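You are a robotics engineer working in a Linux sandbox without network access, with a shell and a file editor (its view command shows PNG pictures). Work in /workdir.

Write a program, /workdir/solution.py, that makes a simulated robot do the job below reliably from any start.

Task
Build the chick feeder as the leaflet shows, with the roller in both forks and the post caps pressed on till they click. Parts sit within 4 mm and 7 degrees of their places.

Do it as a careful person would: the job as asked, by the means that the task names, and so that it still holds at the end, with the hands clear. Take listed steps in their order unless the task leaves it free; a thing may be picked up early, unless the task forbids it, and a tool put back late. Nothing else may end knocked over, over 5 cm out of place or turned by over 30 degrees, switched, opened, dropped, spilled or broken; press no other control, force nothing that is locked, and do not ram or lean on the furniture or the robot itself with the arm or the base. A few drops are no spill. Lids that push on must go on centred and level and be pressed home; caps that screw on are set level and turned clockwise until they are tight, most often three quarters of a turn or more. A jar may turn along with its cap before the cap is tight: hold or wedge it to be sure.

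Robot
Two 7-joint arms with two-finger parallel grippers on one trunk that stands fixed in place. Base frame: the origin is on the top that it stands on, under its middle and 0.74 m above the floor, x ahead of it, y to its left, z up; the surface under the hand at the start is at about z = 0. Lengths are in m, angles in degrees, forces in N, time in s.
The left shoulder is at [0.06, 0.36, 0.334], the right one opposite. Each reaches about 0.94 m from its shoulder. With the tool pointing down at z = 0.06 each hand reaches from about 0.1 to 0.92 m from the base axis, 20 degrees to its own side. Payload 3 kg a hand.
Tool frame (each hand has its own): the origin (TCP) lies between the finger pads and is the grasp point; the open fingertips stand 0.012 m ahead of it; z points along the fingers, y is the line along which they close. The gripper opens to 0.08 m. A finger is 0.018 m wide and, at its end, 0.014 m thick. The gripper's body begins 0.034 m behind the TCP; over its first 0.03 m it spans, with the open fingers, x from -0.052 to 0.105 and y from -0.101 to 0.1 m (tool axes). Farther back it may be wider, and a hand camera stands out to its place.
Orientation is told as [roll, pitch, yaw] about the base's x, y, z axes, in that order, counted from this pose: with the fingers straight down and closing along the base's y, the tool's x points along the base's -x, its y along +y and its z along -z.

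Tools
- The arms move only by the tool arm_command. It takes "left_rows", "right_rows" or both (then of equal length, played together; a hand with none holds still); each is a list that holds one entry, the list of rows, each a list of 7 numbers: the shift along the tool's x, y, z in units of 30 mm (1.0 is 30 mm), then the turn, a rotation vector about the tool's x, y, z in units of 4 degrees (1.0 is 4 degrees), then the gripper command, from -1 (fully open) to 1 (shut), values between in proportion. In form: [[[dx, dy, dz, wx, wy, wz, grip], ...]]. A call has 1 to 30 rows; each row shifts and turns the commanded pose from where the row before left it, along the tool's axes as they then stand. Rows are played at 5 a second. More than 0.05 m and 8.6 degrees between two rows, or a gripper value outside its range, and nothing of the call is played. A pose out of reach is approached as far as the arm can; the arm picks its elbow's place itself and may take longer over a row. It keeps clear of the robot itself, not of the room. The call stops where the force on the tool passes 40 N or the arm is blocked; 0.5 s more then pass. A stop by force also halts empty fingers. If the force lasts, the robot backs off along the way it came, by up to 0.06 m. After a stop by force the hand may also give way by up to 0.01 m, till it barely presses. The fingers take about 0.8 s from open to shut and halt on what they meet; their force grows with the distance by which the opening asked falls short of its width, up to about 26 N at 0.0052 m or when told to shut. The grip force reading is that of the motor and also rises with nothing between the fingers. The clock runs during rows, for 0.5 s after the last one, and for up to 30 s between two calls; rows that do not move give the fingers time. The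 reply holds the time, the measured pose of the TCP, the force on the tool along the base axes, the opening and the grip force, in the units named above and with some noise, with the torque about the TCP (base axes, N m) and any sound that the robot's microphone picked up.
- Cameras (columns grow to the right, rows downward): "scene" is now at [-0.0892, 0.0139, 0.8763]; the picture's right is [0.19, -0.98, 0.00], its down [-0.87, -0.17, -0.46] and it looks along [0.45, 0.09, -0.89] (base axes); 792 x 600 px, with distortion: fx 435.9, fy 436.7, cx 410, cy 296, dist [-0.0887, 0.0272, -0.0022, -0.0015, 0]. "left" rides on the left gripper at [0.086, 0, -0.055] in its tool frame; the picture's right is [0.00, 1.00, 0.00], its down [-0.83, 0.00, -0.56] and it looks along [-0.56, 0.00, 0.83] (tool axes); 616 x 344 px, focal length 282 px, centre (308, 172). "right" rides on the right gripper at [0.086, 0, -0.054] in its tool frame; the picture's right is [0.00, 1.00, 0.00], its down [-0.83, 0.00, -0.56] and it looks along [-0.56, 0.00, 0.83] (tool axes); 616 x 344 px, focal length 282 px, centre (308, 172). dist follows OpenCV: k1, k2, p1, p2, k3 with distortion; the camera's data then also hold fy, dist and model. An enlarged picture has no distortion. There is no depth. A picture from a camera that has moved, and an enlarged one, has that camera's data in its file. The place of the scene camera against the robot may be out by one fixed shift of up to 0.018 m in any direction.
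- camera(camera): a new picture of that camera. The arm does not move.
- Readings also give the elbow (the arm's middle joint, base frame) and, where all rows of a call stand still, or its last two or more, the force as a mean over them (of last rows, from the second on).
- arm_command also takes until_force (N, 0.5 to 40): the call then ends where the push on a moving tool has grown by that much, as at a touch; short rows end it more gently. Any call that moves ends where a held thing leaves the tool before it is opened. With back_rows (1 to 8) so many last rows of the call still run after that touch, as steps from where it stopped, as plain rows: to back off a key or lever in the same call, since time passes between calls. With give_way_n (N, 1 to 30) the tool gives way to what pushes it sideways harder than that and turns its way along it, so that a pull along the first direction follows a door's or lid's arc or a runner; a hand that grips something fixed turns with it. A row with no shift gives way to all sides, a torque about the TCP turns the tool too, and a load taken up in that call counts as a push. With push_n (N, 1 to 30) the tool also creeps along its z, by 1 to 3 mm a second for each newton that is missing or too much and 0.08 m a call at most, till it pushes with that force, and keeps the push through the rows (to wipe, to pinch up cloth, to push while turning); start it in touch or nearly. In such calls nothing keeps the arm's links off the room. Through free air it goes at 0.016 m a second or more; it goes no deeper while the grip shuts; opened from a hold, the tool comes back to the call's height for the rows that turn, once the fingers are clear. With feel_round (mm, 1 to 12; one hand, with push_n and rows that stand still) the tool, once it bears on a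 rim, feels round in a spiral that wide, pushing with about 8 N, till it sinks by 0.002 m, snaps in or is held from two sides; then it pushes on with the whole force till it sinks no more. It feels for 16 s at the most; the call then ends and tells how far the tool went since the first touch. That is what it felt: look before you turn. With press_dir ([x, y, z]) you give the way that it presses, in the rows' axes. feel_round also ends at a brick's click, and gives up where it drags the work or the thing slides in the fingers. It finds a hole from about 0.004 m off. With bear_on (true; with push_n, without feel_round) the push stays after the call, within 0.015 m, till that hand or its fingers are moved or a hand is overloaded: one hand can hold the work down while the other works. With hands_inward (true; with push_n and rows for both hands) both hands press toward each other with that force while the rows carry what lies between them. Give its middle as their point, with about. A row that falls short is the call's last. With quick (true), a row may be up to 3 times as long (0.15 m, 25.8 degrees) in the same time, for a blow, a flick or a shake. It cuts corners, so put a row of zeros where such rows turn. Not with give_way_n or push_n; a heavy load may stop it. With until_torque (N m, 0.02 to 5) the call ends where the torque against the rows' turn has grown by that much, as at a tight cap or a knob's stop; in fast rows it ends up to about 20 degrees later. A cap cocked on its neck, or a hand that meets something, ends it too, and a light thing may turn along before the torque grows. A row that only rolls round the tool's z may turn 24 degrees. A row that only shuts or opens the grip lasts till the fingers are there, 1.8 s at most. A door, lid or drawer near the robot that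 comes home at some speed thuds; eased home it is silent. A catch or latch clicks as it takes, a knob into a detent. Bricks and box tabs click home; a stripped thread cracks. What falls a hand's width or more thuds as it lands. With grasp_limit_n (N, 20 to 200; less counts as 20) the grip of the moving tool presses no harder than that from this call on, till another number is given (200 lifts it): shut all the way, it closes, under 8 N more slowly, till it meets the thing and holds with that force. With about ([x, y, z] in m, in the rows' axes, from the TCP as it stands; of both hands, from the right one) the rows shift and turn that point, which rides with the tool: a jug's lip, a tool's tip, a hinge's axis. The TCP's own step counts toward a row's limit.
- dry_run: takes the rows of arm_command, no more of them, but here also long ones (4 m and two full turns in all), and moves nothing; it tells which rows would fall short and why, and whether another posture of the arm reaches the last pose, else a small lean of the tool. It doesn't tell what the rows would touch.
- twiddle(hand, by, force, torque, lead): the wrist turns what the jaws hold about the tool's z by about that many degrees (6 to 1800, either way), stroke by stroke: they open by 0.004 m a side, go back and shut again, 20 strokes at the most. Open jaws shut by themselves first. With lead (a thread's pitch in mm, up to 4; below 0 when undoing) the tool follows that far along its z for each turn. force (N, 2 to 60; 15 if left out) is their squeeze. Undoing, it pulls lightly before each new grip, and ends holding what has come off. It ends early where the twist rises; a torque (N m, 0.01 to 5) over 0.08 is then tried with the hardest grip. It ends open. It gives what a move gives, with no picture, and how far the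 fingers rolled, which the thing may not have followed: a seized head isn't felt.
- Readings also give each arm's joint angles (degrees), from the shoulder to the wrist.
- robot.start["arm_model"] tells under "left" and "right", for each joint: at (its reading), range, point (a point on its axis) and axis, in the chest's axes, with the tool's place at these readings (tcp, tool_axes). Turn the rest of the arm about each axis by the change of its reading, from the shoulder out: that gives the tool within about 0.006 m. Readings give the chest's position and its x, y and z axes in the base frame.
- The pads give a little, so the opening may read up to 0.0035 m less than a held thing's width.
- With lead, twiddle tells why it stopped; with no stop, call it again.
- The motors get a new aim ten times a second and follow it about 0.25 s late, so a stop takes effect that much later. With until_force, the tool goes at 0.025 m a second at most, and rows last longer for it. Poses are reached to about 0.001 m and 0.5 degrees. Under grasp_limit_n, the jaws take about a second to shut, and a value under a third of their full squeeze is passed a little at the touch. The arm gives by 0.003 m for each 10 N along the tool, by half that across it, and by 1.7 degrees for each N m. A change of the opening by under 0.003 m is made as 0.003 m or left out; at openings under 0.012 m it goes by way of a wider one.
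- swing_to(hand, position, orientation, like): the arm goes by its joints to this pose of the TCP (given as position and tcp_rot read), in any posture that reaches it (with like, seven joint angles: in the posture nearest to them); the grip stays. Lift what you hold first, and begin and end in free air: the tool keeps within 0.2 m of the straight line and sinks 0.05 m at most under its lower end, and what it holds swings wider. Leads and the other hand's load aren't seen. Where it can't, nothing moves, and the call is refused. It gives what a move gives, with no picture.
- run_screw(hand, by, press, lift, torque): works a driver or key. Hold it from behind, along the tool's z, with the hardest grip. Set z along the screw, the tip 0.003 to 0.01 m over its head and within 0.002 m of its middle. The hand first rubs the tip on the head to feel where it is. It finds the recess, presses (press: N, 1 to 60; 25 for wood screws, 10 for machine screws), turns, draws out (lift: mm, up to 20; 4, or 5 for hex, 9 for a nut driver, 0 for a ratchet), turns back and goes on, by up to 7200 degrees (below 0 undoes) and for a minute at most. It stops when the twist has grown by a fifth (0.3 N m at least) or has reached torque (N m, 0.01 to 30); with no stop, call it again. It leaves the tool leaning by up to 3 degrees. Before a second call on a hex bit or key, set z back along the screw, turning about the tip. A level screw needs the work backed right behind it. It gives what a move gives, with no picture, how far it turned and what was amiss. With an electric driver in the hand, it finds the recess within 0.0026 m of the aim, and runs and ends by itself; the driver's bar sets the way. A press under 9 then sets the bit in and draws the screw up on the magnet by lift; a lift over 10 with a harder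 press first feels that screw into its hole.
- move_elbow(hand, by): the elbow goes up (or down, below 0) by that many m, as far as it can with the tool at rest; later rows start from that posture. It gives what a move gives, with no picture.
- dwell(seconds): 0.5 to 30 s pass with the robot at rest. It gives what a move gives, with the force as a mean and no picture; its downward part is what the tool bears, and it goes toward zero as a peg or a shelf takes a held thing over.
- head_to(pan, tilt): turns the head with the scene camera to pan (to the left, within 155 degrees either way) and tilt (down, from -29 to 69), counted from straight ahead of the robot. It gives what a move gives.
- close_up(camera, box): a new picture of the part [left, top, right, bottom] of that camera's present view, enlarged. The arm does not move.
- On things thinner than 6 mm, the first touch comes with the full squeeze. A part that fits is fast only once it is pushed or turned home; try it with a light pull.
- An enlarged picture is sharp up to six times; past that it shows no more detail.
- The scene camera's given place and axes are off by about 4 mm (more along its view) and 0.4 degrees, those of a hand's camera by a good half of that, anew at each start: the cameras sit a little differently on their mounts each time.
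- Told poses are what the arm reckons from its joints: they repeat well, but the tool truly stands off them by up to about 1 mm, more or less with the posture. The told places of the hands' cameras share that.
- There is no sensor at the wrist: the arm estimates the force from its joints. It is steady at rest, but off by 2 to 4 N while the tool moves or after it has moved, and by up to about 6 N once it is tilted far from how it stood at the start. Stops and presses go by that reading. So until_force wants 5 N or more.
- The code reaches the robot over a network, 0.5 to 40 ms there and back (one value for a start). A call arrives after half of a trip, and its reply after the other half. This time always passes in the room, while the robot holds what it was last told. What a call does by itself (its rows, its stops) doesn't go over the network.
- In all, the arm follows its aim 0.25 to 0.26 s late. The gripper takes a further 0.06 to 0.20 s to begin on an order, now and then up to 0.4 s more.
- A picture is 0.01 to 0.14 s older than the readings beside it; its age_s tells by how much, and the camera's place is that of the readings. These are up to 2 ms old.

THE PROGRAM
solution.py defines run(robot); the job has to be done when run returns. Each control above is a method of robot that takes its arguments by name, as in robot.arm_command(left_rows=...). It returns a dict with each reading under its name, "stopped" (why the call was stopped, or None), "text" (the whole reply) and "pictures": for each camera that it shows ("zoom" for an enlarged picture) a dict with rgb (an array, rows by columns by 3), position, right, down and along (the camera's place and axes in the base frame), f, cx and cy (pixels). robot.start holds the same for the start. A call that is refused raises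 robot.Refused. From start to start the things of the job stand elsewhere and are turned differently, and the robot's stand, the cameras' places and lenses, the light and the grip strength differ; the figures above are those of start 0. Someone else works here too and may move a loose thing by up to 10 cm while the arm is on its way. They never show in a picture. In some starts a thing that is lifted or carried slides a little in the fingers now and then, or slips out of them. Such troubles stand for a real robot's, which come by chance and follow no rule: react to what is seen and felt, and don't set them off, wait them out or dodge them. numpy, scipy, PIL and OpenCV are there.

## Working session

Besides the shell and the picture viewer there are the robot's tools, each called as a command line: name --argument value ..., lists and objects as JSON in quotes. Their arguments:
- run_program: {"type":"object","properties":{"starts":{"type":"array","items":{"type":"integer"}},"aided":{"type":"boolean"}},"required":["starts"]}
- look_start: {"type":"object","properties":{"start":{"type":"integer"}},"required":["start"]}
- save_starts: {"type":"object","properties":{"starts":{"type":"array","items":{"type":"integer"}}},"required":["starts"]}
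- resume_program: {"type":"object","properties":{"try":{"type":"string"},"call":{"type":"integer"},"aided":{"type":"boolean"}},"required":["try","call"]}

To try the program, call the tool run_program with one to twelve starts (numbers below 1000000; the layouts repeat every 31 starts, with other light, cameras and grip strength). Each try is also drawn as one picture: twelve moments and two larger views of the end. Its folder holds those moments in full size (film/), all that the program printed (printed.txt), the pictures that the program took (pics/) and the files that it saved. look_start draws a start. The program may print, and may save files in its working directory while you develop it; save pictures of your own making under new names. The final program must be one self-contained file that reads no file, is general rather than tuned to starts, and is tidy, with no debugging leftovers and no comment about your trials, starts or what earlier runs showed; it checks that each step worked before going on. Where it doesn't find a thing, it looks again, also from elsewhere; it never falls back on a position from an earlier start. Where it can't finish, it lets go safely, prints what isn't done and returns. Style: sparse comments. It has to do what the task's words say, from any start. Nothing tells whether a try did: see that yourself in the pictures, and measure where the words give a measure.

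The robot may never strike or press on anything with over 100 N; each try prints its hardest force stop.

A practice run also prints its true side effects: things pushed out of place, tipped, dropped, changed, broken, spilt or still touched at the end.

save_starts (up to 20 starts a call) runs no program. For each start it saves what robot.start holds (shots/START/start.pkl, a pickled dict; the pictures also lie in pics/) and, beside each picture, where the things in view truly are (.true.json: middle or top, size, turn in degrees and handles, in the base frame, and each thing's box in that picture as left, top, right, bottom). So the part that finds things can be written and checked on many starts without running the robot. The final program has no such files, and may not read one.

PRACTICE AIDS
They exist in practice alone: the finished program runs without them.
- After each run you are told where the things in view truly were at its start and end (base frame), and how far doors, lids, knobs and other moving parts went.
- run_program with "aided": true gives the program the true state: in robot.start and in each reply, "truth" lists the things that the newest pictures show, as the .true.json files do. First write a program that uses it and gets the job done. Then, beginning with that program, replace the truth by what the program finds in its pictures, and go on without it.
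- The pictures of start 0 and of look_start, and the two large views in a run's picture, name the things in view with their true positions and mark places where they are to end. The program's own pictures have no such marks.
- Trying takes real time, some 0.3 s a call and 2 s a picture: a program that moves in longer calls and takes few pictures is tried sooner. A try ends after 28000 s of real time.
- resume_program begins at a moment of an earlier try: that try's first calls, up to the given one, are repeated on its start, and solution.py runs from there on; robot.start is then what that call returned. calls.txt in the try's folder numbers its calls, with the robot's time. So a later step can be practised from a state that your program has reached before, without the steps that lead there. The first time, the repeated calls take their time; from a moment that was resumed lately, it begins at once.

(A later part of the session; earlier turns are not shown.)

```bash
cd /workdir; cat src/h_job.py
```

```text
# ---------------------------------------------------------------- the job

ATTEMPTS = 8
RESTARTS = 12
SKIM = 1.2 * MM  # round a fallen part the fingertips go this much deeper than planned, down to what it lies on


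class Moved(Trouble):
    """The part is no longer where it was seen."""


class Blocked(Trouble):
    """The hand cannot get there."""


class Step:
    """A part's place on the base in mm, and how far above that place it starts to go in."""

    def __init__(self, shape, x, z, entry):
        self.shape, self.place, self.entry = shape, shift(x * MM, 0, z * MM), entry * MM
        self.hover = self.entry + 0.04 + 0.4 * shape.half[0]  # a long part may have tipped in the fingers
        self.part = None


def leaflet_steps():
    return ([Step(TROUGH, 0, -7, 7)] + [Step(DIVIDER, x, -4, 37) for x in DIVIDER_AT]
            + [Step(HOOP, x, -22, 22) for x in HOOP_AT] + [Step(POST, x, -24, 24) for x in POST_AT]
            + [Step(ROLLER, 0, 98, 36)] + [Step(CAP, x, 113, 8) for x in POST_AT])


def nearest_twin(shape, T, like):
    return min((T @ twin for twin in shape.twins), key=lambda option: apart(option, like)[1])


class Job:
    def __init__(self, robot):
        self.rig, self.steps = Rig(robot), leaflet_steps()
        self.room, self.planner, self.lost = None, None, {}

    # ---- getting about

    def swing(self, hand, q, T=None, splits=4):
        """Swings to the posture q; in halves where the tool's way bows too far or the robot finds no way."""
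        tools = hand.arm.place(np.linspace(hand.q, q, 9))[0]
        T, path = tools[-1] if T is None else T, tools[:, :3, 3]
        bow = np.linalg.norm(path - np.linspace(path[0], path[-1], 9), axis=1).max()
        if not splits or (bow < 0.15 and path[:, 2].min() > min(path[0, 2], path[-1, 2]) - 0.035):
            try:
                return self.rig.swing(hand, T, q)
            except Refusal:
                if apart(hand.T, T)[0] < 0.12 and bow < 0.01 and np.abs(q - hand.q).max() < 40:
                    return self.rig.go(hand, T)
                if not splits:
                    raise
        self.swing(hand, (hand.q + q) / 2, splits=splits - 1)
        self.swing(hand, q, T, splits - 1)

    def travel(self, hand, T, q):
        """Swings to the pose T in the posture q."""
        refused = []
        while len(refused) < 5:
            route = next(self.planner.routes(hand, q, refused), None)
            if route is None:
                break
            try:
                for via in route:
                    self.swing(hand, via, T if via is route[-1] else None)
                return
            except Refusal:
                refused.append(np.array([hand.q, via]))
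        raise Blocked(f"there is no clear way for the {hand.name} arm")

    def park(self, *hands):
        for hand in hands:
            if apart(hand.T, hand.park[0])[0] > 0.02:
                self.travel(hand, *hand.park)

    def peek(self, hands, points, distance, headings, slant=34, come_back=False):
        """A picture of the points from a hand's camera, or None where no hand gets there."""
        for hand, T, q in itertools.islice(self.planner.vantages(hands, points, distance, headings, slant), 3):
            start = hand.aim, hand.q
            try:
                self.travel(hand, T, q)
            except Blocked:
                continue
            view = self.rig.look(hand.name)
            if come_back:
                self.travel(hand, *start)
            return view
        return None

    # ---- finding things

    def survey(self):
        rig = self.rig
        for hand in rig.hands:
            rig.glide(hand, raised(hand.T, max(0.0, 0.45 - hand.T[2, 3])), step=0.04)
            rig.swing(hand, *hand.park)
        for pan, tilt in ((0, 62), (12, 58), (-12, 58)):
            rig.robot.head_to(pan=pan, tilt=tilt)
            view = rig.overview()
            self.room = Room(rig.trunk, *table_top(view))
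            bases = find(BASE, view, self.room.on_table, most=2)
            if bases and bases[0].support > 0.6:
                break
        else:
            raise Trouble("the base was not found")
        rig.mounts.add(view, bases[0])
        view.T = view.told @ rig.mounts.mend["scene"]
        self.planner, self.room.base = Planner(rig, self.room), rig.mounts.base
        view.balance = rig.balance["scene"] = colour_balance(view, self.room.base)
        for fit in find(LEAFLET, view, self.room.on_table):
            self.room.fixed += [(LEAFLET, fit.T), (STAND, fit.T @ spin(y=-29))]
        self.spot(view)
        self.calibrate()
        self.search()
        view.T = view.told @ rig.mounts.mend["scene"]
        self.anchor(view)
        self.room.fixed += fixtures(view, self.room.things(), self.room.on_table)

    def calibrate(self):
        """Both hands look at the bare base from several sides, which tells how each camera sits."""
        rig, room = self.rig, self.room
        for hand in rig.hands:
            seen = 0
            for distance, heading in ((0.26, 90), (0.2, 0), (0.2, 180), (0.3, 270)):
                points = carry(room.base, grid((-60, 60), (-40, 40), 3))
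                view = self.peek([hand], points, distance, [heading + heading_of(room.base) % 180 - 90])
                if view is None:
                    continue
                doubt = spread(3, 0.5) if seen else spread((10, 10, 4), (0.5, 0.5, 1))
                fit = Fit(BASE, room.base, doubt, [view], room.beside_base(), tries=300)
                if fit.support > 0.55:
                    rig.mounts.add(view, fit)
                    rig.balance.setdefault(hand.name, colour_balance(view, fit.T))
                    seen += 1
                    self.settle(rig.mounts.base)
            if not seen:
                raise Trouble(f"the {hand.name} camera did not see the base")
            self.park(hand)

    def settle(self, base):
        """Moves all that the head has seen along with the base, to where the hands see it."""
        room = self.room
        change = shift(*(base - room.base)[:2, 3]) @ pose(room.base[:3, 3]) @ spin(
            z=heading_of(base) - heading_of(room.base)) @ pose(-room.base[:3, 3])
        room.base, room.fixed = base, [(shape, change @ T) for shape, T in room.fixed]
        for part in room.parts:
            part.T = change @ part.T

    def missing(self, shape):
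        return sum(step.shape is shape for step in self.steps) - sum(p.shape is shape for p in self.room.parts)

    def spot(self, view):
        """Takes note of the missing parts that the picture shows."""
        room = self.room
        view.blockers += [(shape, T) for shape, T in room.fixed if shape is LEAFLET]
        for shape in GRASPS:
            if self.missing(shape):
                for fit in find(shape, view, room.on_table, room.things(), self.missing(shape)):
                    room.parts.append(Part(shape, fit.T, LOOKS[shape].rest[2, 3]))
                    rack = pose((*fit.T[:2, 3], 0)) @ spin(z=heading_of(fit.T))
                    if shape in RACKS and all(apart(rack, T)[0] > 0.02 for _, T in room.fixed):
                        room.fixed.append((RACKS[shape], rack))

    def search(self):
        """Looks for missing parts with the hands' cameras, first where the head cannot see."""
        room = self.room
        spots = grid(np.arange(40, 800, 45), np.arange(-900, 900, 45), 10)
        spots = spots[room.on_table(spots) & (Solids(room.bounds + room.fixed).distance(spots) > 0.01)]
        worth = np.where(Solids(self.rig.head.blockers + room.things()).hide(self.rig.head.eye, spots), 1.0, 0.02)
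        worth *= np.where(spots[:, 0] < 0.55, 1.0, 0.1)
        for _ in range(24):
            if not any(self.missing(shape) for shape in GRASPS):
                return
            close = cdist(spots, spots) < 0.12
            best = (close @ worth + 0.1 * worth).argmax()
            view = self.peek(self.rig.hands, spots[best] + grid(0, 0, (0, 10, 20)), 0.3, np.random.default_rng(best).permutation(12) * 30)
            worth[close[best]] *= 0.5
            if view is not None:
                self.spot(view)
                pixels, depth = view.project(spots)
                hidden = Solids(view.blockers + room.things()).hide(view.eye, spots)
                worth[view.shows(pixels, 25) & (depth < 0.42) & ~hidden] *= 0.02

    def review(self):
        """Looks over the table again, forgets the parts that have gone from their places and finds them anew."""
        room = self.room
        self.park(*self.rig.hands)
        view = self.rig.overview()
        self.anchor(view)
        for part in [p for shape in GRASPS for p in room.loose(shape)]:
            around = Solids(view.blockers + room.things(part))
            hidden = around.hide(view.eye, carry(part.T, LOOKS[part.shape].core)).mean()
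            if part.rest is None or (hidden < 0.3 and tinge(part.shape, part.T, view, view.marks(LOOKS[part.shape].tint)) < 0.4):
                self.forget(part)
        if all(part.rest is not None for part in self.lost):
            self.spot(view)
        for part in self.lost:
            self.retrieve(part, view)
        self.spot(view)
        self.search()
        self.lost = {part: near for part, near in self.lost.items() if self.missing(part.shape)}

    def retrieve(self, part, overview):
        """Looks from several sides round where a part was lost. One that has fallen may lie anyhow."""
        room, shape, views = self.room, part.shape, [overview]
        places = grid(np.arange(0, 900, 10), np.arange(-900, 900, 10), np.arange(10, 130, 10))
        places, near, rough = places[room.on_table(places)], self.lost[part] * (1, 1, 0) + 0.03 * UP, part.T
        for heading in np.arange(7) * 130:
            if not self.missing(shape):
                return
            views += filter(None, [self.peek(self.rig.hands, near + grid((-40, 40), (-40, 40), 20), 0.3, [heading])])
            if part.rest is not None:
                self.spot(views[-1])
            if not self.missing(shape):
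                return
            rough, score = tumbled(shape, views, places, room.things(), rough)
            if score > 0.3:
                near = carry(rough, shape.middle)
            fit = len(views) > 3 and find_fallen(shape, views, [part.T, *rolled_over(shape, rough)], room.things())
            if fit and fit.support > 0.45 and (fit.supports > 0.35).sum() > 2:
                room.parts.append(Part(shape, fit.T, None))
                room.parts[-1].failed = part.failed

    def anchor(self, view, held=()):
        """Corrects a picture's pose so that it shows the base where it is known to be."""
        room = self.room
        others = room.beside_base() + list(held)
        view.T = room.base @ inverse(Fit(BASE, room.base, spread(1.0, 0.1), [view], others, tries=30).T) @ view.T

    def forget(self, part, near=None):
        self.room.parts.remove(part)
        self.lost[part] = part.middle if near is None else near

    def sight(self, hand, part, views, doubt):
        """Adds a picture from the hand to the views and measures the loose part again."""
        shape, view, first = part.shape, self.rig.look(hand.name), not views
        views.append(view)
        if shape is ROLLER:
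            views = [self.rig.close_up(carry(part.T, shape.corners))] + views
        part.settle()
        fit = Fit(shape, part.T, part.doubt(doubt), views, self.room.things(part))
        there = fit.supports[-1] > (0.52 if first else 0.44) - 0.25 * tinge(shape, fit.T, view, view.marks(LOOKS[shape].tint))
        if not there or (shape is ROLLER and fit.lengthwise < 0.25):
            if not part.held:
                self.forget(part)
            raise Moved(f"the {shape.name} has been moved")
        part.T = fit.T
        return fit

    # ---- picking up

    def grip(self, plan):
        """Brings the open jaws round the part, looking as they go, and shuts them."""
        rig, planner, part, hand, grasp = self.rig, self.planner, plan.part, plan.hand, plan.grasp
        depth = SKIM * bool(plan.then)
        part.failed.append((hand, grasp))
        found = planner.approach(hand, part.T @ grasp.T, grasp.opening, *planner.surroundings(rig.other(hand)),
                                 give=2 * MM, lengthwise=part.held)
        if found is None:
            raise Trouble(f"the {part.shape.name} cannot be reached")
        _, hand.way, q = found

        def over(height):
            return raised(part.T @ grasp.T, height, hand.way)

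        def room_at(T):
            return planner.hand_gap(T, grasp.opening, planner.surroundings(rig.other(hand))[0])

        rig.jaws(hand, grasp.opening)
        self.travel(hand, over(HOVER), q)
        hand.way_out, views = hand.aim, []
        self.sight(hand, part, views, 3.0)
        for side in (-0.06, 0.06) * (grasp.width < 0.01):  # thin parts are seen edge on from straight above
            T = hand.aim @ shift(y=side)
            if room_at(T) > 0.01 and hand.arm.follow(hand.q, T) is not None:
                rig.go(hand, T)
                self.sight(hand, part, views, 2.0)
                rig.go(hand, over(HOVER - 0.02))
                break
        if room_at(over(depth)) < -1.5 * MM:
            raise Moved(f"the {part.shape.name} lies otherwise than it seemed")
        rig.go(hand, over(0.035))
        self.sight(hand, part, views, 1.5)
        rig.trim(hand, over(0.035))
        if rig.glide(hand, raised(hand.aim, -0.035, hand.way), step=0.004, until_force=7):
            raise Trouble(f"the fingers met something beside the {part.shape.name}")
        self.sight(hand, part, views, 1.0)
        rig.trim(hand, over(-depth))
        if apart(hand.T, over(-depth))[0] > 3 * MM:
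            raise Trouble(f"the hand does not get to the {part.shape.name}")
        rig.jaws(hand, 0)
        if not -3.5 * MM < hand.width - grasp.width < 2.5 * MM:
            raise Trouble(f"the {part.shape.name} was not gripped well")
        hand.part, hand.held_width, part.held = part, hand.width, True
        miss = inverse(hand.T) @ part.T @ grasp.T
        hand.hold = shift(y=-miss[1, 3]) @ miss @ inverse(grasp.shut)  # the jaws centre the part

    def pick(self, plan):
        rig, part, hand = self.rig, plan.part, plan.hand
        self.park(rig.other(hand))
        self.grip(plan)
        hand.homes = [raised(part.T, 2 * SKIM * bool(plan.then))]
        lift = 0.008 if part.shape in (TROUGH, CAP) else 0.03
        if rig.glide(hand, raised(hand.aim, lift), step=0.006):
            hand.part, part.held = None, False
            raise Trouble(f"the {part.shape.name} does not come up")
        rig.go(hand, raised(hand.aim, HOVER - lift, hand.way))
        hand.way_out = None

    def hand_over(self, giver, plan):
        meeting = self.planner.meeting(giver, plan.grasp)
        if meeting is None:
            raise Blocked(f"the {plan.part.shape.name} cannot be passed to the other hand")
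        self.travel(giver, *meeting[1:])
< truncated lines 319-329 >
... {DIVIDER: TROUGH, CAP: POST}.get(step.shape)]
        return min(takers, key=lambda s: apart(s.place, step.place)[0], default=None)

    def seat(self, step, like=None):
        """Where the step's part belongs; of poses that look the same, the one most like the given one."""
        T, taker = self.room.base @ step.place, self.taker(step)
        if taker:
            T = nearest_twin(taker.shape, taker.part.T, self.room.base) @ inverse(taker.place) @ step.place
        return T if like is None else nearest_twin(step.shape, T, like)

    def seated(self, step, T, mm):
        """Whether the part at T is within that many mm of its place, with no corner standing higher than that."""
        seat, corners = self.seat(step, T), step.shape.corners
        distance, angle = apart(T, seat)
        return max(distance, *(carry(T, corners) - carry(seat, corners))[:, 2]) < mm * MM and angle < 5.5

    def watch(self, hand, step):
        """A picture of the held part from the side, by the other hand, if that gets there."""
        T, side = hand.T @ hand.hold, heading_of(hand.T) + 90
        points = carry(T, step.shape.middle + step.shape.half * grid((-1, 1), (-1, 1), (-1, 0)) * 1100)
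        view = self.peek([self.rig.other(hand)], points, 0.25, [side, side + 180], slant=55, come_back=True)
        return [view] if view else []

    def measure(self, hand, step, watched=False):
        """Looks at the held part and at its place from the hand, the head and perhaps the other hand."""
        rig, room, shape = self.rig, self.room, step.shape
        views = self.watch(hand, step) if watched else []
        T = hand.T @ hand.hold
        views[:0] = rig.look(hand.name), rig.close_up(np.vstack([carry(T, shape.corners), carry(room.base, BASE.corners)]))
        others = room.beside_base() + [(shape, T)]
        was = room.base
        room.base = Fit(BASE, was, spread((0.7, 0.7, 0.2), (0.05, 0.05, 0.15)), views[:1], others, tries=30).T
        for view in views[1:]:
            self.anchor(view, [(shape, T)])
        for part in (part for part in room.parts if part.built):
            part.T = room.base @ inverse(was) @ part.T
        taker = self.taker(step)
        if taker:
            cov = spread((0.6, 0.6, 0.3), (0.05, 0.05, 0.3) if taker.shape is TROUGH else (0.3, 0.3, 0.7))
            taker.part.T = Fit(taker.shape, self.seat(taker), cov, views, room.things(taker.part) + [(shape, T)], tries=30).T
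        fit = self.in_fingers(hand, views)
        if fit.support < 0.35:
            raise Trouble(f"the {shape.name} cannot be made out in the fingers")
        hand.hold = inverse(hand.T) @ fit.T

    def in_fingers(self, hand, views):
        """The best fit of the held part, which may have slid or tipped."""
        shape, fits = hand.part.shape, []
        edge_on = hand.width < 0.01 and len(views) < 3  # only a view from the side tells how a thin part has slid
        for doubt, tipped in ((0.5, 0), (2, 0), (6, 0), (12, 0), (6, 14), (6, -14), (6, 28), (6, -28)):
            if len(fits) > 2 and (edge_on or max(fit.support for fit in fits) > 0.62):
                break
            T, slip = hand.T @ spin(y=tipped) @ hand.hold, 0.3 if edge_on else doubt
            cov = spread((slip, 0.3, slip), (2 + doubt if shape is HOOP else 0.3, min(slip, 6), 0.4), hand.T)
            arm = lever(T[:3, 3] - hand.T[:3, 3])
            fits.append(Fit(shape, T, arm @ cov @ arm.T, views, self.room.things(), tries=int(30 + 40 * doubt)))
        return next(fit for fit in fits if fit.support > max(f.support for f in fits) - 0.03)

    def mouth(self, hand, step):
        """The pose in which the held part starts to go in."""
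        return raised(self.seat(step, hand.T @ hand.hold), step.entry)

    def bring(self, hand, T):
        """Moves the held part to the pose T, finely."""
        target = T @ inverse(hand.hold)
        distance, angle = apart(hand.T, target)
        if (distance < 3 * MM and angle < 2) or not self.rig.glide(hand, target, step=0.005, until_force=8):
            self.rig.trim(hand, target, hand.hold[:3, 3])

    def height(self, hand, step):
        return (hand.T @ hand.hold)[2, 3] - self.seat(step)[2, 3]

    def lower(self, hand, step, to, force=6):
        """Lowers the held part to that height above its place. Tells whether it touched on the way."""
        down = self.height(hand, step) - to
        return bool(self.rig.glide(hand, raised(hand.aim, -down), step=0.0012, until_force=force))

    def hook(self, hand, step, side):
        """From a touch on the rim: dips one corner of a square part, draws it against its mate, sets the part straight."""
        mouth = raised(self.mouth(hand, step), self.height(hand, step) - step.entry)
        outward = np.array([np.sign(mouth[:3, 0] @ (mouth - self.room.base)[:3, 3]), side, 0])
        corner = 13 * MM * outward * (1 if step.shape is POST else -1)

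        def tilted(aside, depth, angle):
            lean = pose(corner + (aside * outward - depth * UP) * MM, turn(unit(np.cross(UP, corner)) * angle * DEG))
            return mouth @ lean @ shift(*-corner) @ inverse(hand.hold)

        self.rig.glide(hand, raised(hand.aim, 4 * MM))
        self.rig.glide(hand, tilted(-2, -3, 14), step=0.01)
        self.rig.trim(hand, tilted(-2, -3, 14), hand.hold[:3, 3])
        for stage in ((-2, 3.3, 14), (2, 3.3, 14), (2.3, 3.6, 7), (2.3, 4.2, 0), (0, 4.6, 0)):
            if self.rig.glide(hand, tilted(*stage), step=0.004, until_force=8):
                return

    def enter(self, hand, step, attempt):
        """Gets the held part a little way in. Tells whether it went."""
        def blocked():
            return self.height(hand, step) > step.entry - 3.3 * MM

        self.bring(hand, raised(self.mouth(hand, step), 3 * MM))
        if self.lower(hand, step, step.entry - 6 * MM) and step.shape in (TROUGH, DIVIDER, HOOP):
            self.rig.feel(hand, push_n=10, feel_round=3 + attempt // 2)
        elif blocked() and step.shape in (POST, CAP):
            self.hook(hand, step, (-1) ** attempt)
        return not blocked()

    def insert(self, hand, step):
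        rig = self.rig
        for attempt in range(ATTEMPTS):
            self.measure(hand, step)
            self.bring(hand, raised(self.mouth(hand, step), 4 * MM))
            hand.way_out = raised(hand.aim, 0.01)
            self.measure(hand, step, watched=attempt > 0)
            rig.heard = ""
            if self.enter(hand, step, attempt):
                self.lower(hand, step, -3 * MM, force=10)
                if step.shape is CAP and self.height(hand, step) < 3.5 * MM:
                    rig.glide(hand, raised(hand.aim, -12 * MM), step=0.001, until_force=24)
                if step.shape is CAP and rig.clicked():
                    return
                self.measure(hand, step)
                if self.seated(step, hand.T @ hand.hold, 7 if step.shape is HOOP else 4):
                    return
            rig.glide(hand, raised(hand.aim, step.entry + 6 * MM - self.height(hand, step)), step=0.005)
        raise Trouble(f"the {step.shape.name} does not go in")

    def press(self, hand, step):
        """Presses a cap home with the shut fingertips."""
        rig = self.rig
        top = shift(*carry(self.seat(step), (0, 0, 18 * MM)) + UP * 12 * MM) @ spin(z=heading_of(hand.T) + 180) @ POINTING_DOWN
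        rig.jaws(hand, 0)
        for force in (28, 36):
            rig.go(hand, raised(top, 0.01))
            rig.trim(hand, raised(top, 0.01))
            rig.glide(hand, raised(top, -0.014), step=0.001, until_force=force)
            if rig.clicked():
                break
        else:
            print("A cap sits on its post, but no click was heard.")
        rig.go(hand, raised(top, 0.06))

    def let_go(self, hand):
        part, hand.part = hand.part, None
        part.T, part.held, part.rest = hand.T @ hand.hold, self.rig.other(hand).part is part, None
        hand.way_out = raised(hand.aim, 0.06, hand.way)
        self.rig.jaws(hand, hand.held_width + 14 * MM)
        self.rig.go(hand, hand.way_out, step=0.015)
        hand.way_out = None
        return part

    def carry_to(self, hand, seats, height):
        """Takes the held part to that height over the first of the seats that it can be brought to."""
        solids, other = self.room.solids(), self.rig.other(hand).body()
        for give, seat in itertools.product((0.0, 3 * MM), seats):
            T = seat @ inverse(hand.hold)
            found = self.planner.approach(hand, T, hand.width + 12 * MM, solids, other, height, give)
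            if found:
                _, hand.way, q = found
                self.travel(hand, raised(T, height, hand.way), q)
                return seat
        raise Blocked(f"the {hand.part.shape.name} cannot be brought to its place")

    def set_down(self, hand, spots):
        spot = self.carry_to(hand, spots, 0.04)
        above = hand.aim
        self.rig.glide(hand, raised(spot @ inverse(hand.hold), -4 * MM), step=0.002, until_force=6)
        if (hand.T @ hand.hold)[2, 3] > spot[2, 3] + 8 * MM:
            self.rig.go(hand, above)
            raise Blocked(f"the {hand.part.shape.name} met something on its way down")
        if apart(spot, hand.part.T)[0] > 0.02:
            hand.part.failed = []
        self.let_go(hand).rest = spot[2, 3] if spot[2, 2] > 0.99 else None

    # ---- the steps

    def seats(self, step):
        return [self.seat(step) @ twin for twin in step.shape.twins if twin[2, 2] > 0]

    def fetch(self, part, step, to_come=()):
        """Moves a part that is hard to get at to the open table. Tells whether there was a way."""
        spots = self.planner.free_spots(part, self.seats(step), step.hover, to_come) if part.upright else []
        plan = self.planner.plan(part, spots, 0.04, fine=False)
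        if plan:
            self.pick(plan)
            self.set_down(plan.hand, [plan.seat] + spots)
        return bool(plan)

    def look_ahead(self):
        """Moves the roller and the caps aside in good time where the growing feeder would shut them in."""
        for shape in (ROLLER, CAP):
            index = [step.shape for step in self.steps].index(shape)
            step, to_come = self.steps[index], [(s.shape, self.seat(s)) for s in self.steps[:index]]
            for part in self.room.loose(shape):
                if not part.handy and len(part.failed) < 3 and not self.steps[index - 1].part:
                    plan = self.planner.plan_ahead(part, self.seats(step), step.hover, to_come)
                    part.handy = bool(plan and plan.cost < 6) or self.fetch(part, step, to_come)

    def choose(self, step):
        """A plan for the step, if need be after moving a part to where it is easier to take."""
        planner, seats = self.planner, self.seats(step)
        for _ in range(3):
            parts = self.room.loose(step.shape)
            parts.sort(key=lambda part: (part.rest is not None, np.linalg.norm(part.middle - seats[0][:3, 3])))
            plans = (planner.plan(part, seats, step.hover) or planner.relay(part, seats, step.hover) for part in parts)
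            plans = list(itertools.islice(filter(None, plans), 2))
            if plans:
                return min(plans, key=lambda plan: plan.cost - 15 * (plan.part.rest is None))  # a fallen one may be in the way
            if not any(self.fetch(part, step) for part in parts):
                break
        raise Trouble(f"no {step.shape.name} was found that can be taken")

    def build(self, step):
        self.look_ahead()
        plan = self.choose(step)
        self.pick(plan)
        if plan.then:
            self.hand_over(plan.hand, plan.then)
            plan = plan.then
        hand = plan.hand
        self.carry_to(hand, [plan.seat] + self.seats(step), step.hover)
        self.insert(hand, step)
        part = self.let_go(hand)
        if step.shape is CAP and not self.rig.clicked():
            self.press(hand, step)
        seat = self.seat(step, part.T)
        fit = Fit(step.shape, seat, spread(1.5, 2.0 if step.shape is HOOP else 0.7), [self.rig.look(hand.name)],
                  self.room.things(part))
        part.T = fit.T
        if step.shape is CAP and self.rig.clicked():
            part.T = seat
        elif fit.support < 0.3 or not self.seated(step, fit.T, 4):
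            raise Trouble(f"the {step.shape.name} did not stay in its place")
        part.built, step.part = True, part

    def put_away(self, hand):
        """Puts what the hand holds back where it was, or else on the open table."""
        part = hand.part
        self.park(self.rig.other(hand))
        step = next(s for s in self.steps if s.shape is part.shape and not s.part)
        try:
            self.set_down(hand, hand.homes)
        except Blocked:
            self.set_down(hand, self.planner.free_spots(part, self.seats(step), step.hover))

    def free(self, hand):
        """Takes the hand out of where it is and empties it."""
        if hand.part and hand.empty():
            hand.part.rest = None
            self.forget(hand.part, carry(hand.T @ hand.hold, hand.part.shape.middle))
            hand.part = None
        if hand.way_out is not None:
            if not hand.part:
                self.rig.jaws(hand, max(hand.width + 12 * MM, OPEN * (1 - hand.grip) / 2))
            self.rig.glide(hand, hand.way_out, step=0.006)
            hand.way_out = None
        if hand.part:
            self.put_away(hand)

    def lay_down(self, hand):
        """Lowers what the hand still holds until it rests on something, and lets go."""
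        if hand.part:
            self.rig.glide(hand, raised(hand.aim, -hand.T[2, 3]), step=0.005, until_force=6)
            self.let_go(hand)

    def by_load(self):
        return sorted(self.rig.hands, key=lambda hand: hand.part is not None)

    def complete(self, step):
        for attempt in range(RESTARTS):
            try:
                if attempt:
                    for hand in self.by_load():
                        self.free(hand)
                    self.review()
                return self.build(step)
            except Trouble:
                if attempt == RESTARTS - 1:
                    raise

    def work(self):
        self.survey()
        for step in self.steps:
            self.complete(step)

    def leave(self):
        """Ends with both hands empty and clear of the work."""
        for action, hand in itertools.product((self.free, self.lay_down, self.park), self.by_load()):
            try:
                action(hand)
            except (Trouble, self.rig.robot.Refused) as trouble:
                print(f"While clearing the hands: {trouble}.")


def run(robot):
    job = Job(robot)
    try:
        job.work()
    except (Trouble, robot.Refused) as trouble:
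        print(f"Stopped: {trouble}.")
    job.leave()
    undone = [step.shape.name for step in job.steps if not step.part]
    print(f"Not done: {', '.join(undone)}." if undone else "The feeder is built.")
```

```bash
cd /workdir; sed -n 312,335p src/h_job.py; cat src/a_head.py src/b_shapes.py
```

```text
        hand.way_out = None

    def hand_over(self, giver, plan):
        meeting = self.planner.meeting(giver, plan.grasp)
        if meeting is None:
            raise Blocked(f"the {plan.part.shape.name} cannot be passed to the other hand")
        self.travel(giver, *meeting[1:])
        plan.part.T, giver.way = giver.T @ giver.hold, -giver.T[:3, 2]
        self.grip(plan)
        plan.hand.homes, plan.hand.way_out = [], None
        self.let_go(giver)
        self.park(giver)

    # ---- putting in

    def taker(self, step):
        """The step already done whose part takes this step's part, unless the base does."""
        takers = [s for s in self.steps if s.part and s.shape is {DIVIDER: TROUGH, CAP: POST}.get(step.shape)]
        return min(takers, key=lambda s: apart(s.place, step.place)[0], default=None)

    def seat(self, step, like=None):
        """Where the step's part belongs; of poses that look the same, the one most like the given one."""
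        T, taker = self.room.base @ step.place, self.taker(step)
        if taker:
"""Builds the chick feeder: trough, dividers, hoops, posts, roller, caps.

Poses are 4x4 matrices in the base frame. Parts are found by colour, located by fitting
their edges to pictures, and measured again in the fingers just before they go in.
"""
import copy
import itertools
from collections import namedtuple

import cv2
import numpy as np
from scipy.linalg import block_diag
from scipy.spatial.distance import cdist
from scipy.spatial.transform import Rotation

MM = 0.001
DEG = np.pi / 180
HANDS = ("left", "right")
UP = np.array([0.0, 0.0, 1.0])


class Trouble(Exception):
    """A step did not work out."""


# ---------------------------------------------------------------- poses

def pose(position=(0, 0, 0), rotation=None):
    T = np.eye(4)
    T[:3, 3] = position
    if rotation is not None:
        T[:3, :3] = rotation
    return T


def turn(vector):
    return Rotation.from_rotvec(vector).as_matrix()


def spin(x=0.0, y=0.0, z=0.0):
    return pose(rotation=Rotation.from_euler("xyz", [x, y, z], degrees=True).as_matrix())


def shift(x=0.0, y=0.0, z=0.0):
    return pose((x, y, z))


def inverse(T):
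    return pose(-T[:3, :3].T @ T[:3, 3], T[:3, :3].T)


def carry(T, points):
    return np.asarray(points, float) @ T[:3, :3].T + T[:3, 3]


def nudged(T, delta):
    """T shifted by delta[:3] and turned about its own origin by delta[3:], in base axes."""
    return pose(T[:3, 3] + delta[:3], turn(delta[3:]) @ T[:3, :3])


def offset(A, B):
    """The nudge that takes A to B."""
    return np.r_[B[:3, 3] - A[:3, 3], Rotation.from_matrix(B[:3, :3] @ A[:3, :3].T).as_rotvec()]


def apart(A, B):
    """Distance in m and angle in degrees between two poses."""
    d = offset(A, B)
    return np.linalg.norm(d[:3]), np.linalg.norm(d[3:]) / DEG


def heading_of(T):
    return np.arctan2(T[1, 0], T[0, 0]) / DEG


def unit(v):
    v = np.asarray(v, float)
    return v / np.maximum(np.linalg.norm(v, axis=-1, keepdims=True), 1e-12)


def spread(mm, degrees, axes=None):
    """Covariance of a pose from its standard deviations along and about the given axes."""
    C = np.diag(np.r_[np.broadcast_to(mm, 3) * MM, np.broadcast_to(degrees, 3) * DEG] ** 2)
    if axes is None:
        return C
    A = np.kron(np.eye(2), axes[:3, :3])
    return A @ C @ A.T


def lever(arm):
    """Takes a nudge about one point to the same motion about the point that lies arm from it."""
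    A = np.eye(6)
    A[:3, 3:] = np.cross(np.eye(3), arm).T
    return A


POINTING_DOWN = spin(y=180)


# ---------------------------------------------------------------- shapes

def box(x, y, z):
    """A box from its extents in mm; one number stands for plus and minus that much."""
    span = np.array([(-e, e) if np.isscalar(e) else sorted(e) for e in (x, y, z)], float) * MM
    return span.mean(1), (span[:, 1] - span[:, 0]) / 2


def grid(x, y, z):
    """Points in m from coordinates in mm."""
    return np.array(list(itertools.product(*(np.atleast_1d(e) for e in (x, y, z))))) * MM


def box_edges(solid):
    middle, half = solid
    corners = [np.array(s) for s in itertools.product((-1, 1), repeat=3)]
    return [(middle + half * a, middle + half * b)
            for a, b in itertools.combinations(corners, 2) if np.abs(a - b).sum() == 2]


def outline(points, closed=True):
    points = np.array(points, float) * MM
    return list(zip(points, np.roll(points, -1, 0)))[:None if closed else -1]


def rectangle(x, y, z, at=0.0):
    return outline([(at + a * x, b * y, z) for a, b in ((-1, -1), (1, -1), (1, 1), (-1, 1))])


def circle(x, y, z, radius):
    angles = np.arange(10) * np.pi / 5
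    radius /= np.cos(np.pi / 10)
    return outline([(x + radius * np.cos(a), y + radius * np.sin(a), z) for a in angles])


def along(a, b, step, margin=0.0):
    length = np.linalg.norm(b - a)
    count = max(1, int(round(length / step)))
    margin = min(margin / length, 0.3)
    return a + np.outer(margin + (1 - 2 * margin) * (np.arange(count) + 0.5) / count, b - a)


class Shape:
    """A part as boxes and round rods, with the sharp edges and the rounded rims that show in a picture."""

    def __init__(self, name, boxes=(), rods=(), edges=(), rims=(), twins=(), step=4 * MM):
        self.name, self.boxes, self.rods = name, list(boxes), list(rods)
        self.twins = [np.eye(4)] + list(twins)
        lines = [(a, b, 0.0) for a, b in edges] + [(a, b, s * r) for a, b, r in [*rods, *rims] for s in (-1, 1)]
        spots = [along(a, b, step, 0.5 * MM + abs(r) / 2) for a, b, r in lines]
        self.line = np.concatenate([[i] * len(s) for i, s in enumerate(spots)] or [[]]).astype(int)
        self.spots = np.vstack(spots or [np.zeros((0, 3))])
        self.tangent = np.array([unit(b - a) for a, b, _ in lines]).reshape(-1, 3)[self.line]
        self.radius = np.array([r for _, _, r in lines])[self.line]
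        self.run = np.array([np.linalg.norm(b - a) / len(s) for (a, b, _), s in zip(lines, spots)])[self.line]

        self.blocks = [(pose(middle), half) for middle, half in self.boxes]
        for a, b, r in self.rods:
            x = unit(b - a)
            y = unit(np.cross(np.eye(3)[np.argmin(np.abs(x))], x))
            frame = pose((a + b) / 2, np.column_stack([x, y, np.cross(x, y)]))
            self.blocks.append((frame, np.array([np.linalg.norm(b - a) / 2, r, r])))
        signs = np.array(list(itertools.product((-1, 1), repeat=3)))
        self.corners = np.vstack([carry(frame, signs * half) for frame, half in self.blocks])
        self.middle = (self.corners.min(0) + self.corners.max(0)) / 2
        self.half = np.ptp(self.corners, axis=0) / 2
        self.radii = np.sqrt(self.half @ self.half - self.half ** 2)


HOOP_AT = np.arange(-2, 3) * 48.0
HOOP_SPAN = 41.0
DIVIDER_AT = (-24.0, 24.0)
POST_AT = (-143.0, 143.0)
BASE_HEIGHT = 38 * MM
HALF_TURN = [spin(z=180)]


def base_shape():
    """Origin in the middle of the top face, x along the board."""
    edges = rectangle(170, 60, 0) + rectangle(120.8, 28.8, 0)
    for x in POST_AT:
        edges += rectangle(13.4, 13.4, 0, at=x)
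    for x, y in itertools.product(HOOP_AT, (-HOOP_SPAN, HOOP_SPAN)):
        edges += circle(x, y, 0, 3.0)
    return Shape("base", [box(170, 60, (-38, 0))], edges=edges, twins=HALF_TURN, step=6 * MM)


def trough_shape():
    """Origin in the middle of the underside, x along it."""
    boxes = [box(120, 28, (0, 2))]
    edges = box_edges(box(120, 28, (0, 40))) + rectangle(117.8, 25.8, 40)
    for s in (-1, 1):
        boxes += [box(120, (25.8 * s, 28 * s), (0, 40)), box((117.8 * s, 120 * s), 28, (0, 40))]
        for x, k in itertools.product(DIVIDER_AT, (-1, 1)):
            rib = [(3.25, 25.8), (3.25, 21.3), (5.5, 21.3), (5.5, 25.8)]
            edges += outline([(x + k * a, s * b, 38.2) for a, b in rib], closed=False)
    return Shape("trough", boxes, edges=edges, twins=HALF_TURN, step=5 * MM)


def divider_shape():
    """Origin in the middle of the lower edge, x through the plate."""
    plate = box(2.5, 25, (0, 58))
    over = shift(z=58 * MM) @ spin(x=180)
    return Shape("divider", [plate], edges=box_edges(plate), twins=HALF_TURN + [over, over @ spin(z=180)],
                 step=2.5 * MM)


def hoop_shape():
    """Origin between the tips of the legs, y from leg to leg."""
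    half = [(0, HOOP_SPAN, 2.5), (0, HOOP_SPAN, 73.2), (0, 21.2, 92.7)]
    path = [(x, -y, z) for x, y, z in half] + half[::-1]
    rods = [(a, b, 2.42 * MM) for a, b in outline(path, closed=False)]
    rims = [(*grid((-1, 1), y, z), 2.42 * MM) for _, y, z in path]
    return Shape("hoop", rods=rods, rims=rims, twins=HALF_TURN, step=3 * MM)


def post_shape():
    """Origin in the middle of the foot, x along the slot of the fork."""
    slot, root = 4.0, 119.0
    boxes = [box(13, 13, (0, root))] + [box(13, (slot * s, 13 * s), (root, 145)) for s in (-1, 1)]
    face = [(-13, 0), (13, 0), (13, 145), (slot, 145), (slot, root), (-slot, root), (-slot, 145), (-13, 145)]
    edges = [e for x in (-13, 13) for e in outline([(x, y, z) for y, z in face])]
    edges += [e for y, z in face for e in outline([(-13, y, z), (13, y, z)], closed=False)]
    return Shape("post", boxes, edges=edges, twins=HALF_TURN, step=3 * MM)


def roller_shape():
    """Origin in the middle, x along the axle."""
    rods = [(*grid(ends, 0, 0), radius * MM) for ends, radius in (((-128.5, 128.5), 13), ((-153, -128.5), 3), ((128.5, 153), 3))]
    rims = [(a[::-1], b[::-1], rounding * MM) for x, radius, rounding in ((127.5, 11.8, 1.0), (152.5, 2.4, 0.5))
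            for side in (-1, 1) for a, b in circle(0, 0, side * x, radius)]
    return Shape("roller", rods=rods, rims=rims, twins=HALF_TURN)


def cap_shape():
    """Origin in the middle of the open underside."""
    lid = box(17, 17, (0, 18))
    edges = box_edges(lid) + rectangle(13.4, 13.4, 0)
    return Shape("cap", [lid], edges=edges, twins=[spin(z=a) for a in (90, 180, 270)], step=2 * MM)


def leaflet_shape():
    """The printed side: origin in the middle of its lower edge, z up the sheet, x into it."""
    face = outline([(0, -210, 0), (0, 210, 0), (0, 210, 303), (0, -210, 303)])
    return Shape("leaflet", [box((0, 2), 210, (0, 303))], edges=face, step=10 * MM)


BASE, TROUGH, DIVIDER, HOOP = base_shape(), trough_shape(), divider_shape(), hoop_shape()
POST, ROLLER, CAP, LEAFLET = post_shape(), roller_shape(), cap_shape(), leaflet_shape()


class Solids:
    """Boxes in the room, for lines of sight and for clearance."""

    def __init__(self, placed=()):
        blocks = [(T @ frame, half) for shape, T in placed for frame, half in shape.blocks]
        self.axes = np.array([T[:3, :3] for T, _ in blocks]).reshape(-1, 3, 3)
        self.middle = np.array([T[:3, 3] for T, _ in blocks]).reshape(-1, 3)
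        self.half = np.array([half for _, half in blocks]).reshape(-1, 3)

    def local(self, points):
        return (points[None] - self.middle[:, None]) @ self.axes

    def hide(self, eye, points, grow=0.0):
        """Which of the points cannot be seen from the eye."""
        start = self.local(eye[None])
        way = self.local(points) - start
        way[np.abs(way) < 1e-9] = 1e-9
        half = self.half[:, None] + grow
        near, far = (-half - start) / way, (half - start) / way
        enter, leave = np.minimum(near, far).max(2), np.maximum(near, far).min(2)
        return ((enter < leave) & (enter < 1) & (leave > 0)).any(0)

    def distance(self, points):
        """From each point to the nearest box; below zero inside one."""
        if not len(self.half):
            return np.full(len(points), 1.0)
        beyond = np.abs(self.local(points)) - self.half[:, None]
        return (np.linalg.norm(np.maximum(beyond, 0), axis=2) + np.minimum(beyond.max(2), 0)).min(0)

    def gap(self, other):
        """A lower bound of the distance between two sets of boxes."""
        between = other.middle[None] - self.middle[:, None]
        reach = np.linalg.norm(self.half, axis=1)[:, None] + np.linalg.norm(other.half, axis=1)
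        rough = np.linalg.norm(between, axis=2) - reach
        i, j = np.nonzero(rough < 0.06)
        if not len(i):
            return 0.06
        A, B = self.axes[i].transpose(0, 2, 1), other.axes[j].transpose(0, 2, 1)
        crossed = unit(np.cross(A[:, :, None], B[:, None]).reshape(-1, 9, 3) + 1e-9)
        ways = np.concatenate([A, B, crossed], 1)
        gaps = (np.abs(ways @ between[i, j, :, None]) - np.abs(ways @ self.axes[i]) @ self.half[i, :, None]
                - np.abs(ways @ other.axes[j]) @ other.half[j, :, None])
        return min(gaps.max(1).min(), 0.06)
```

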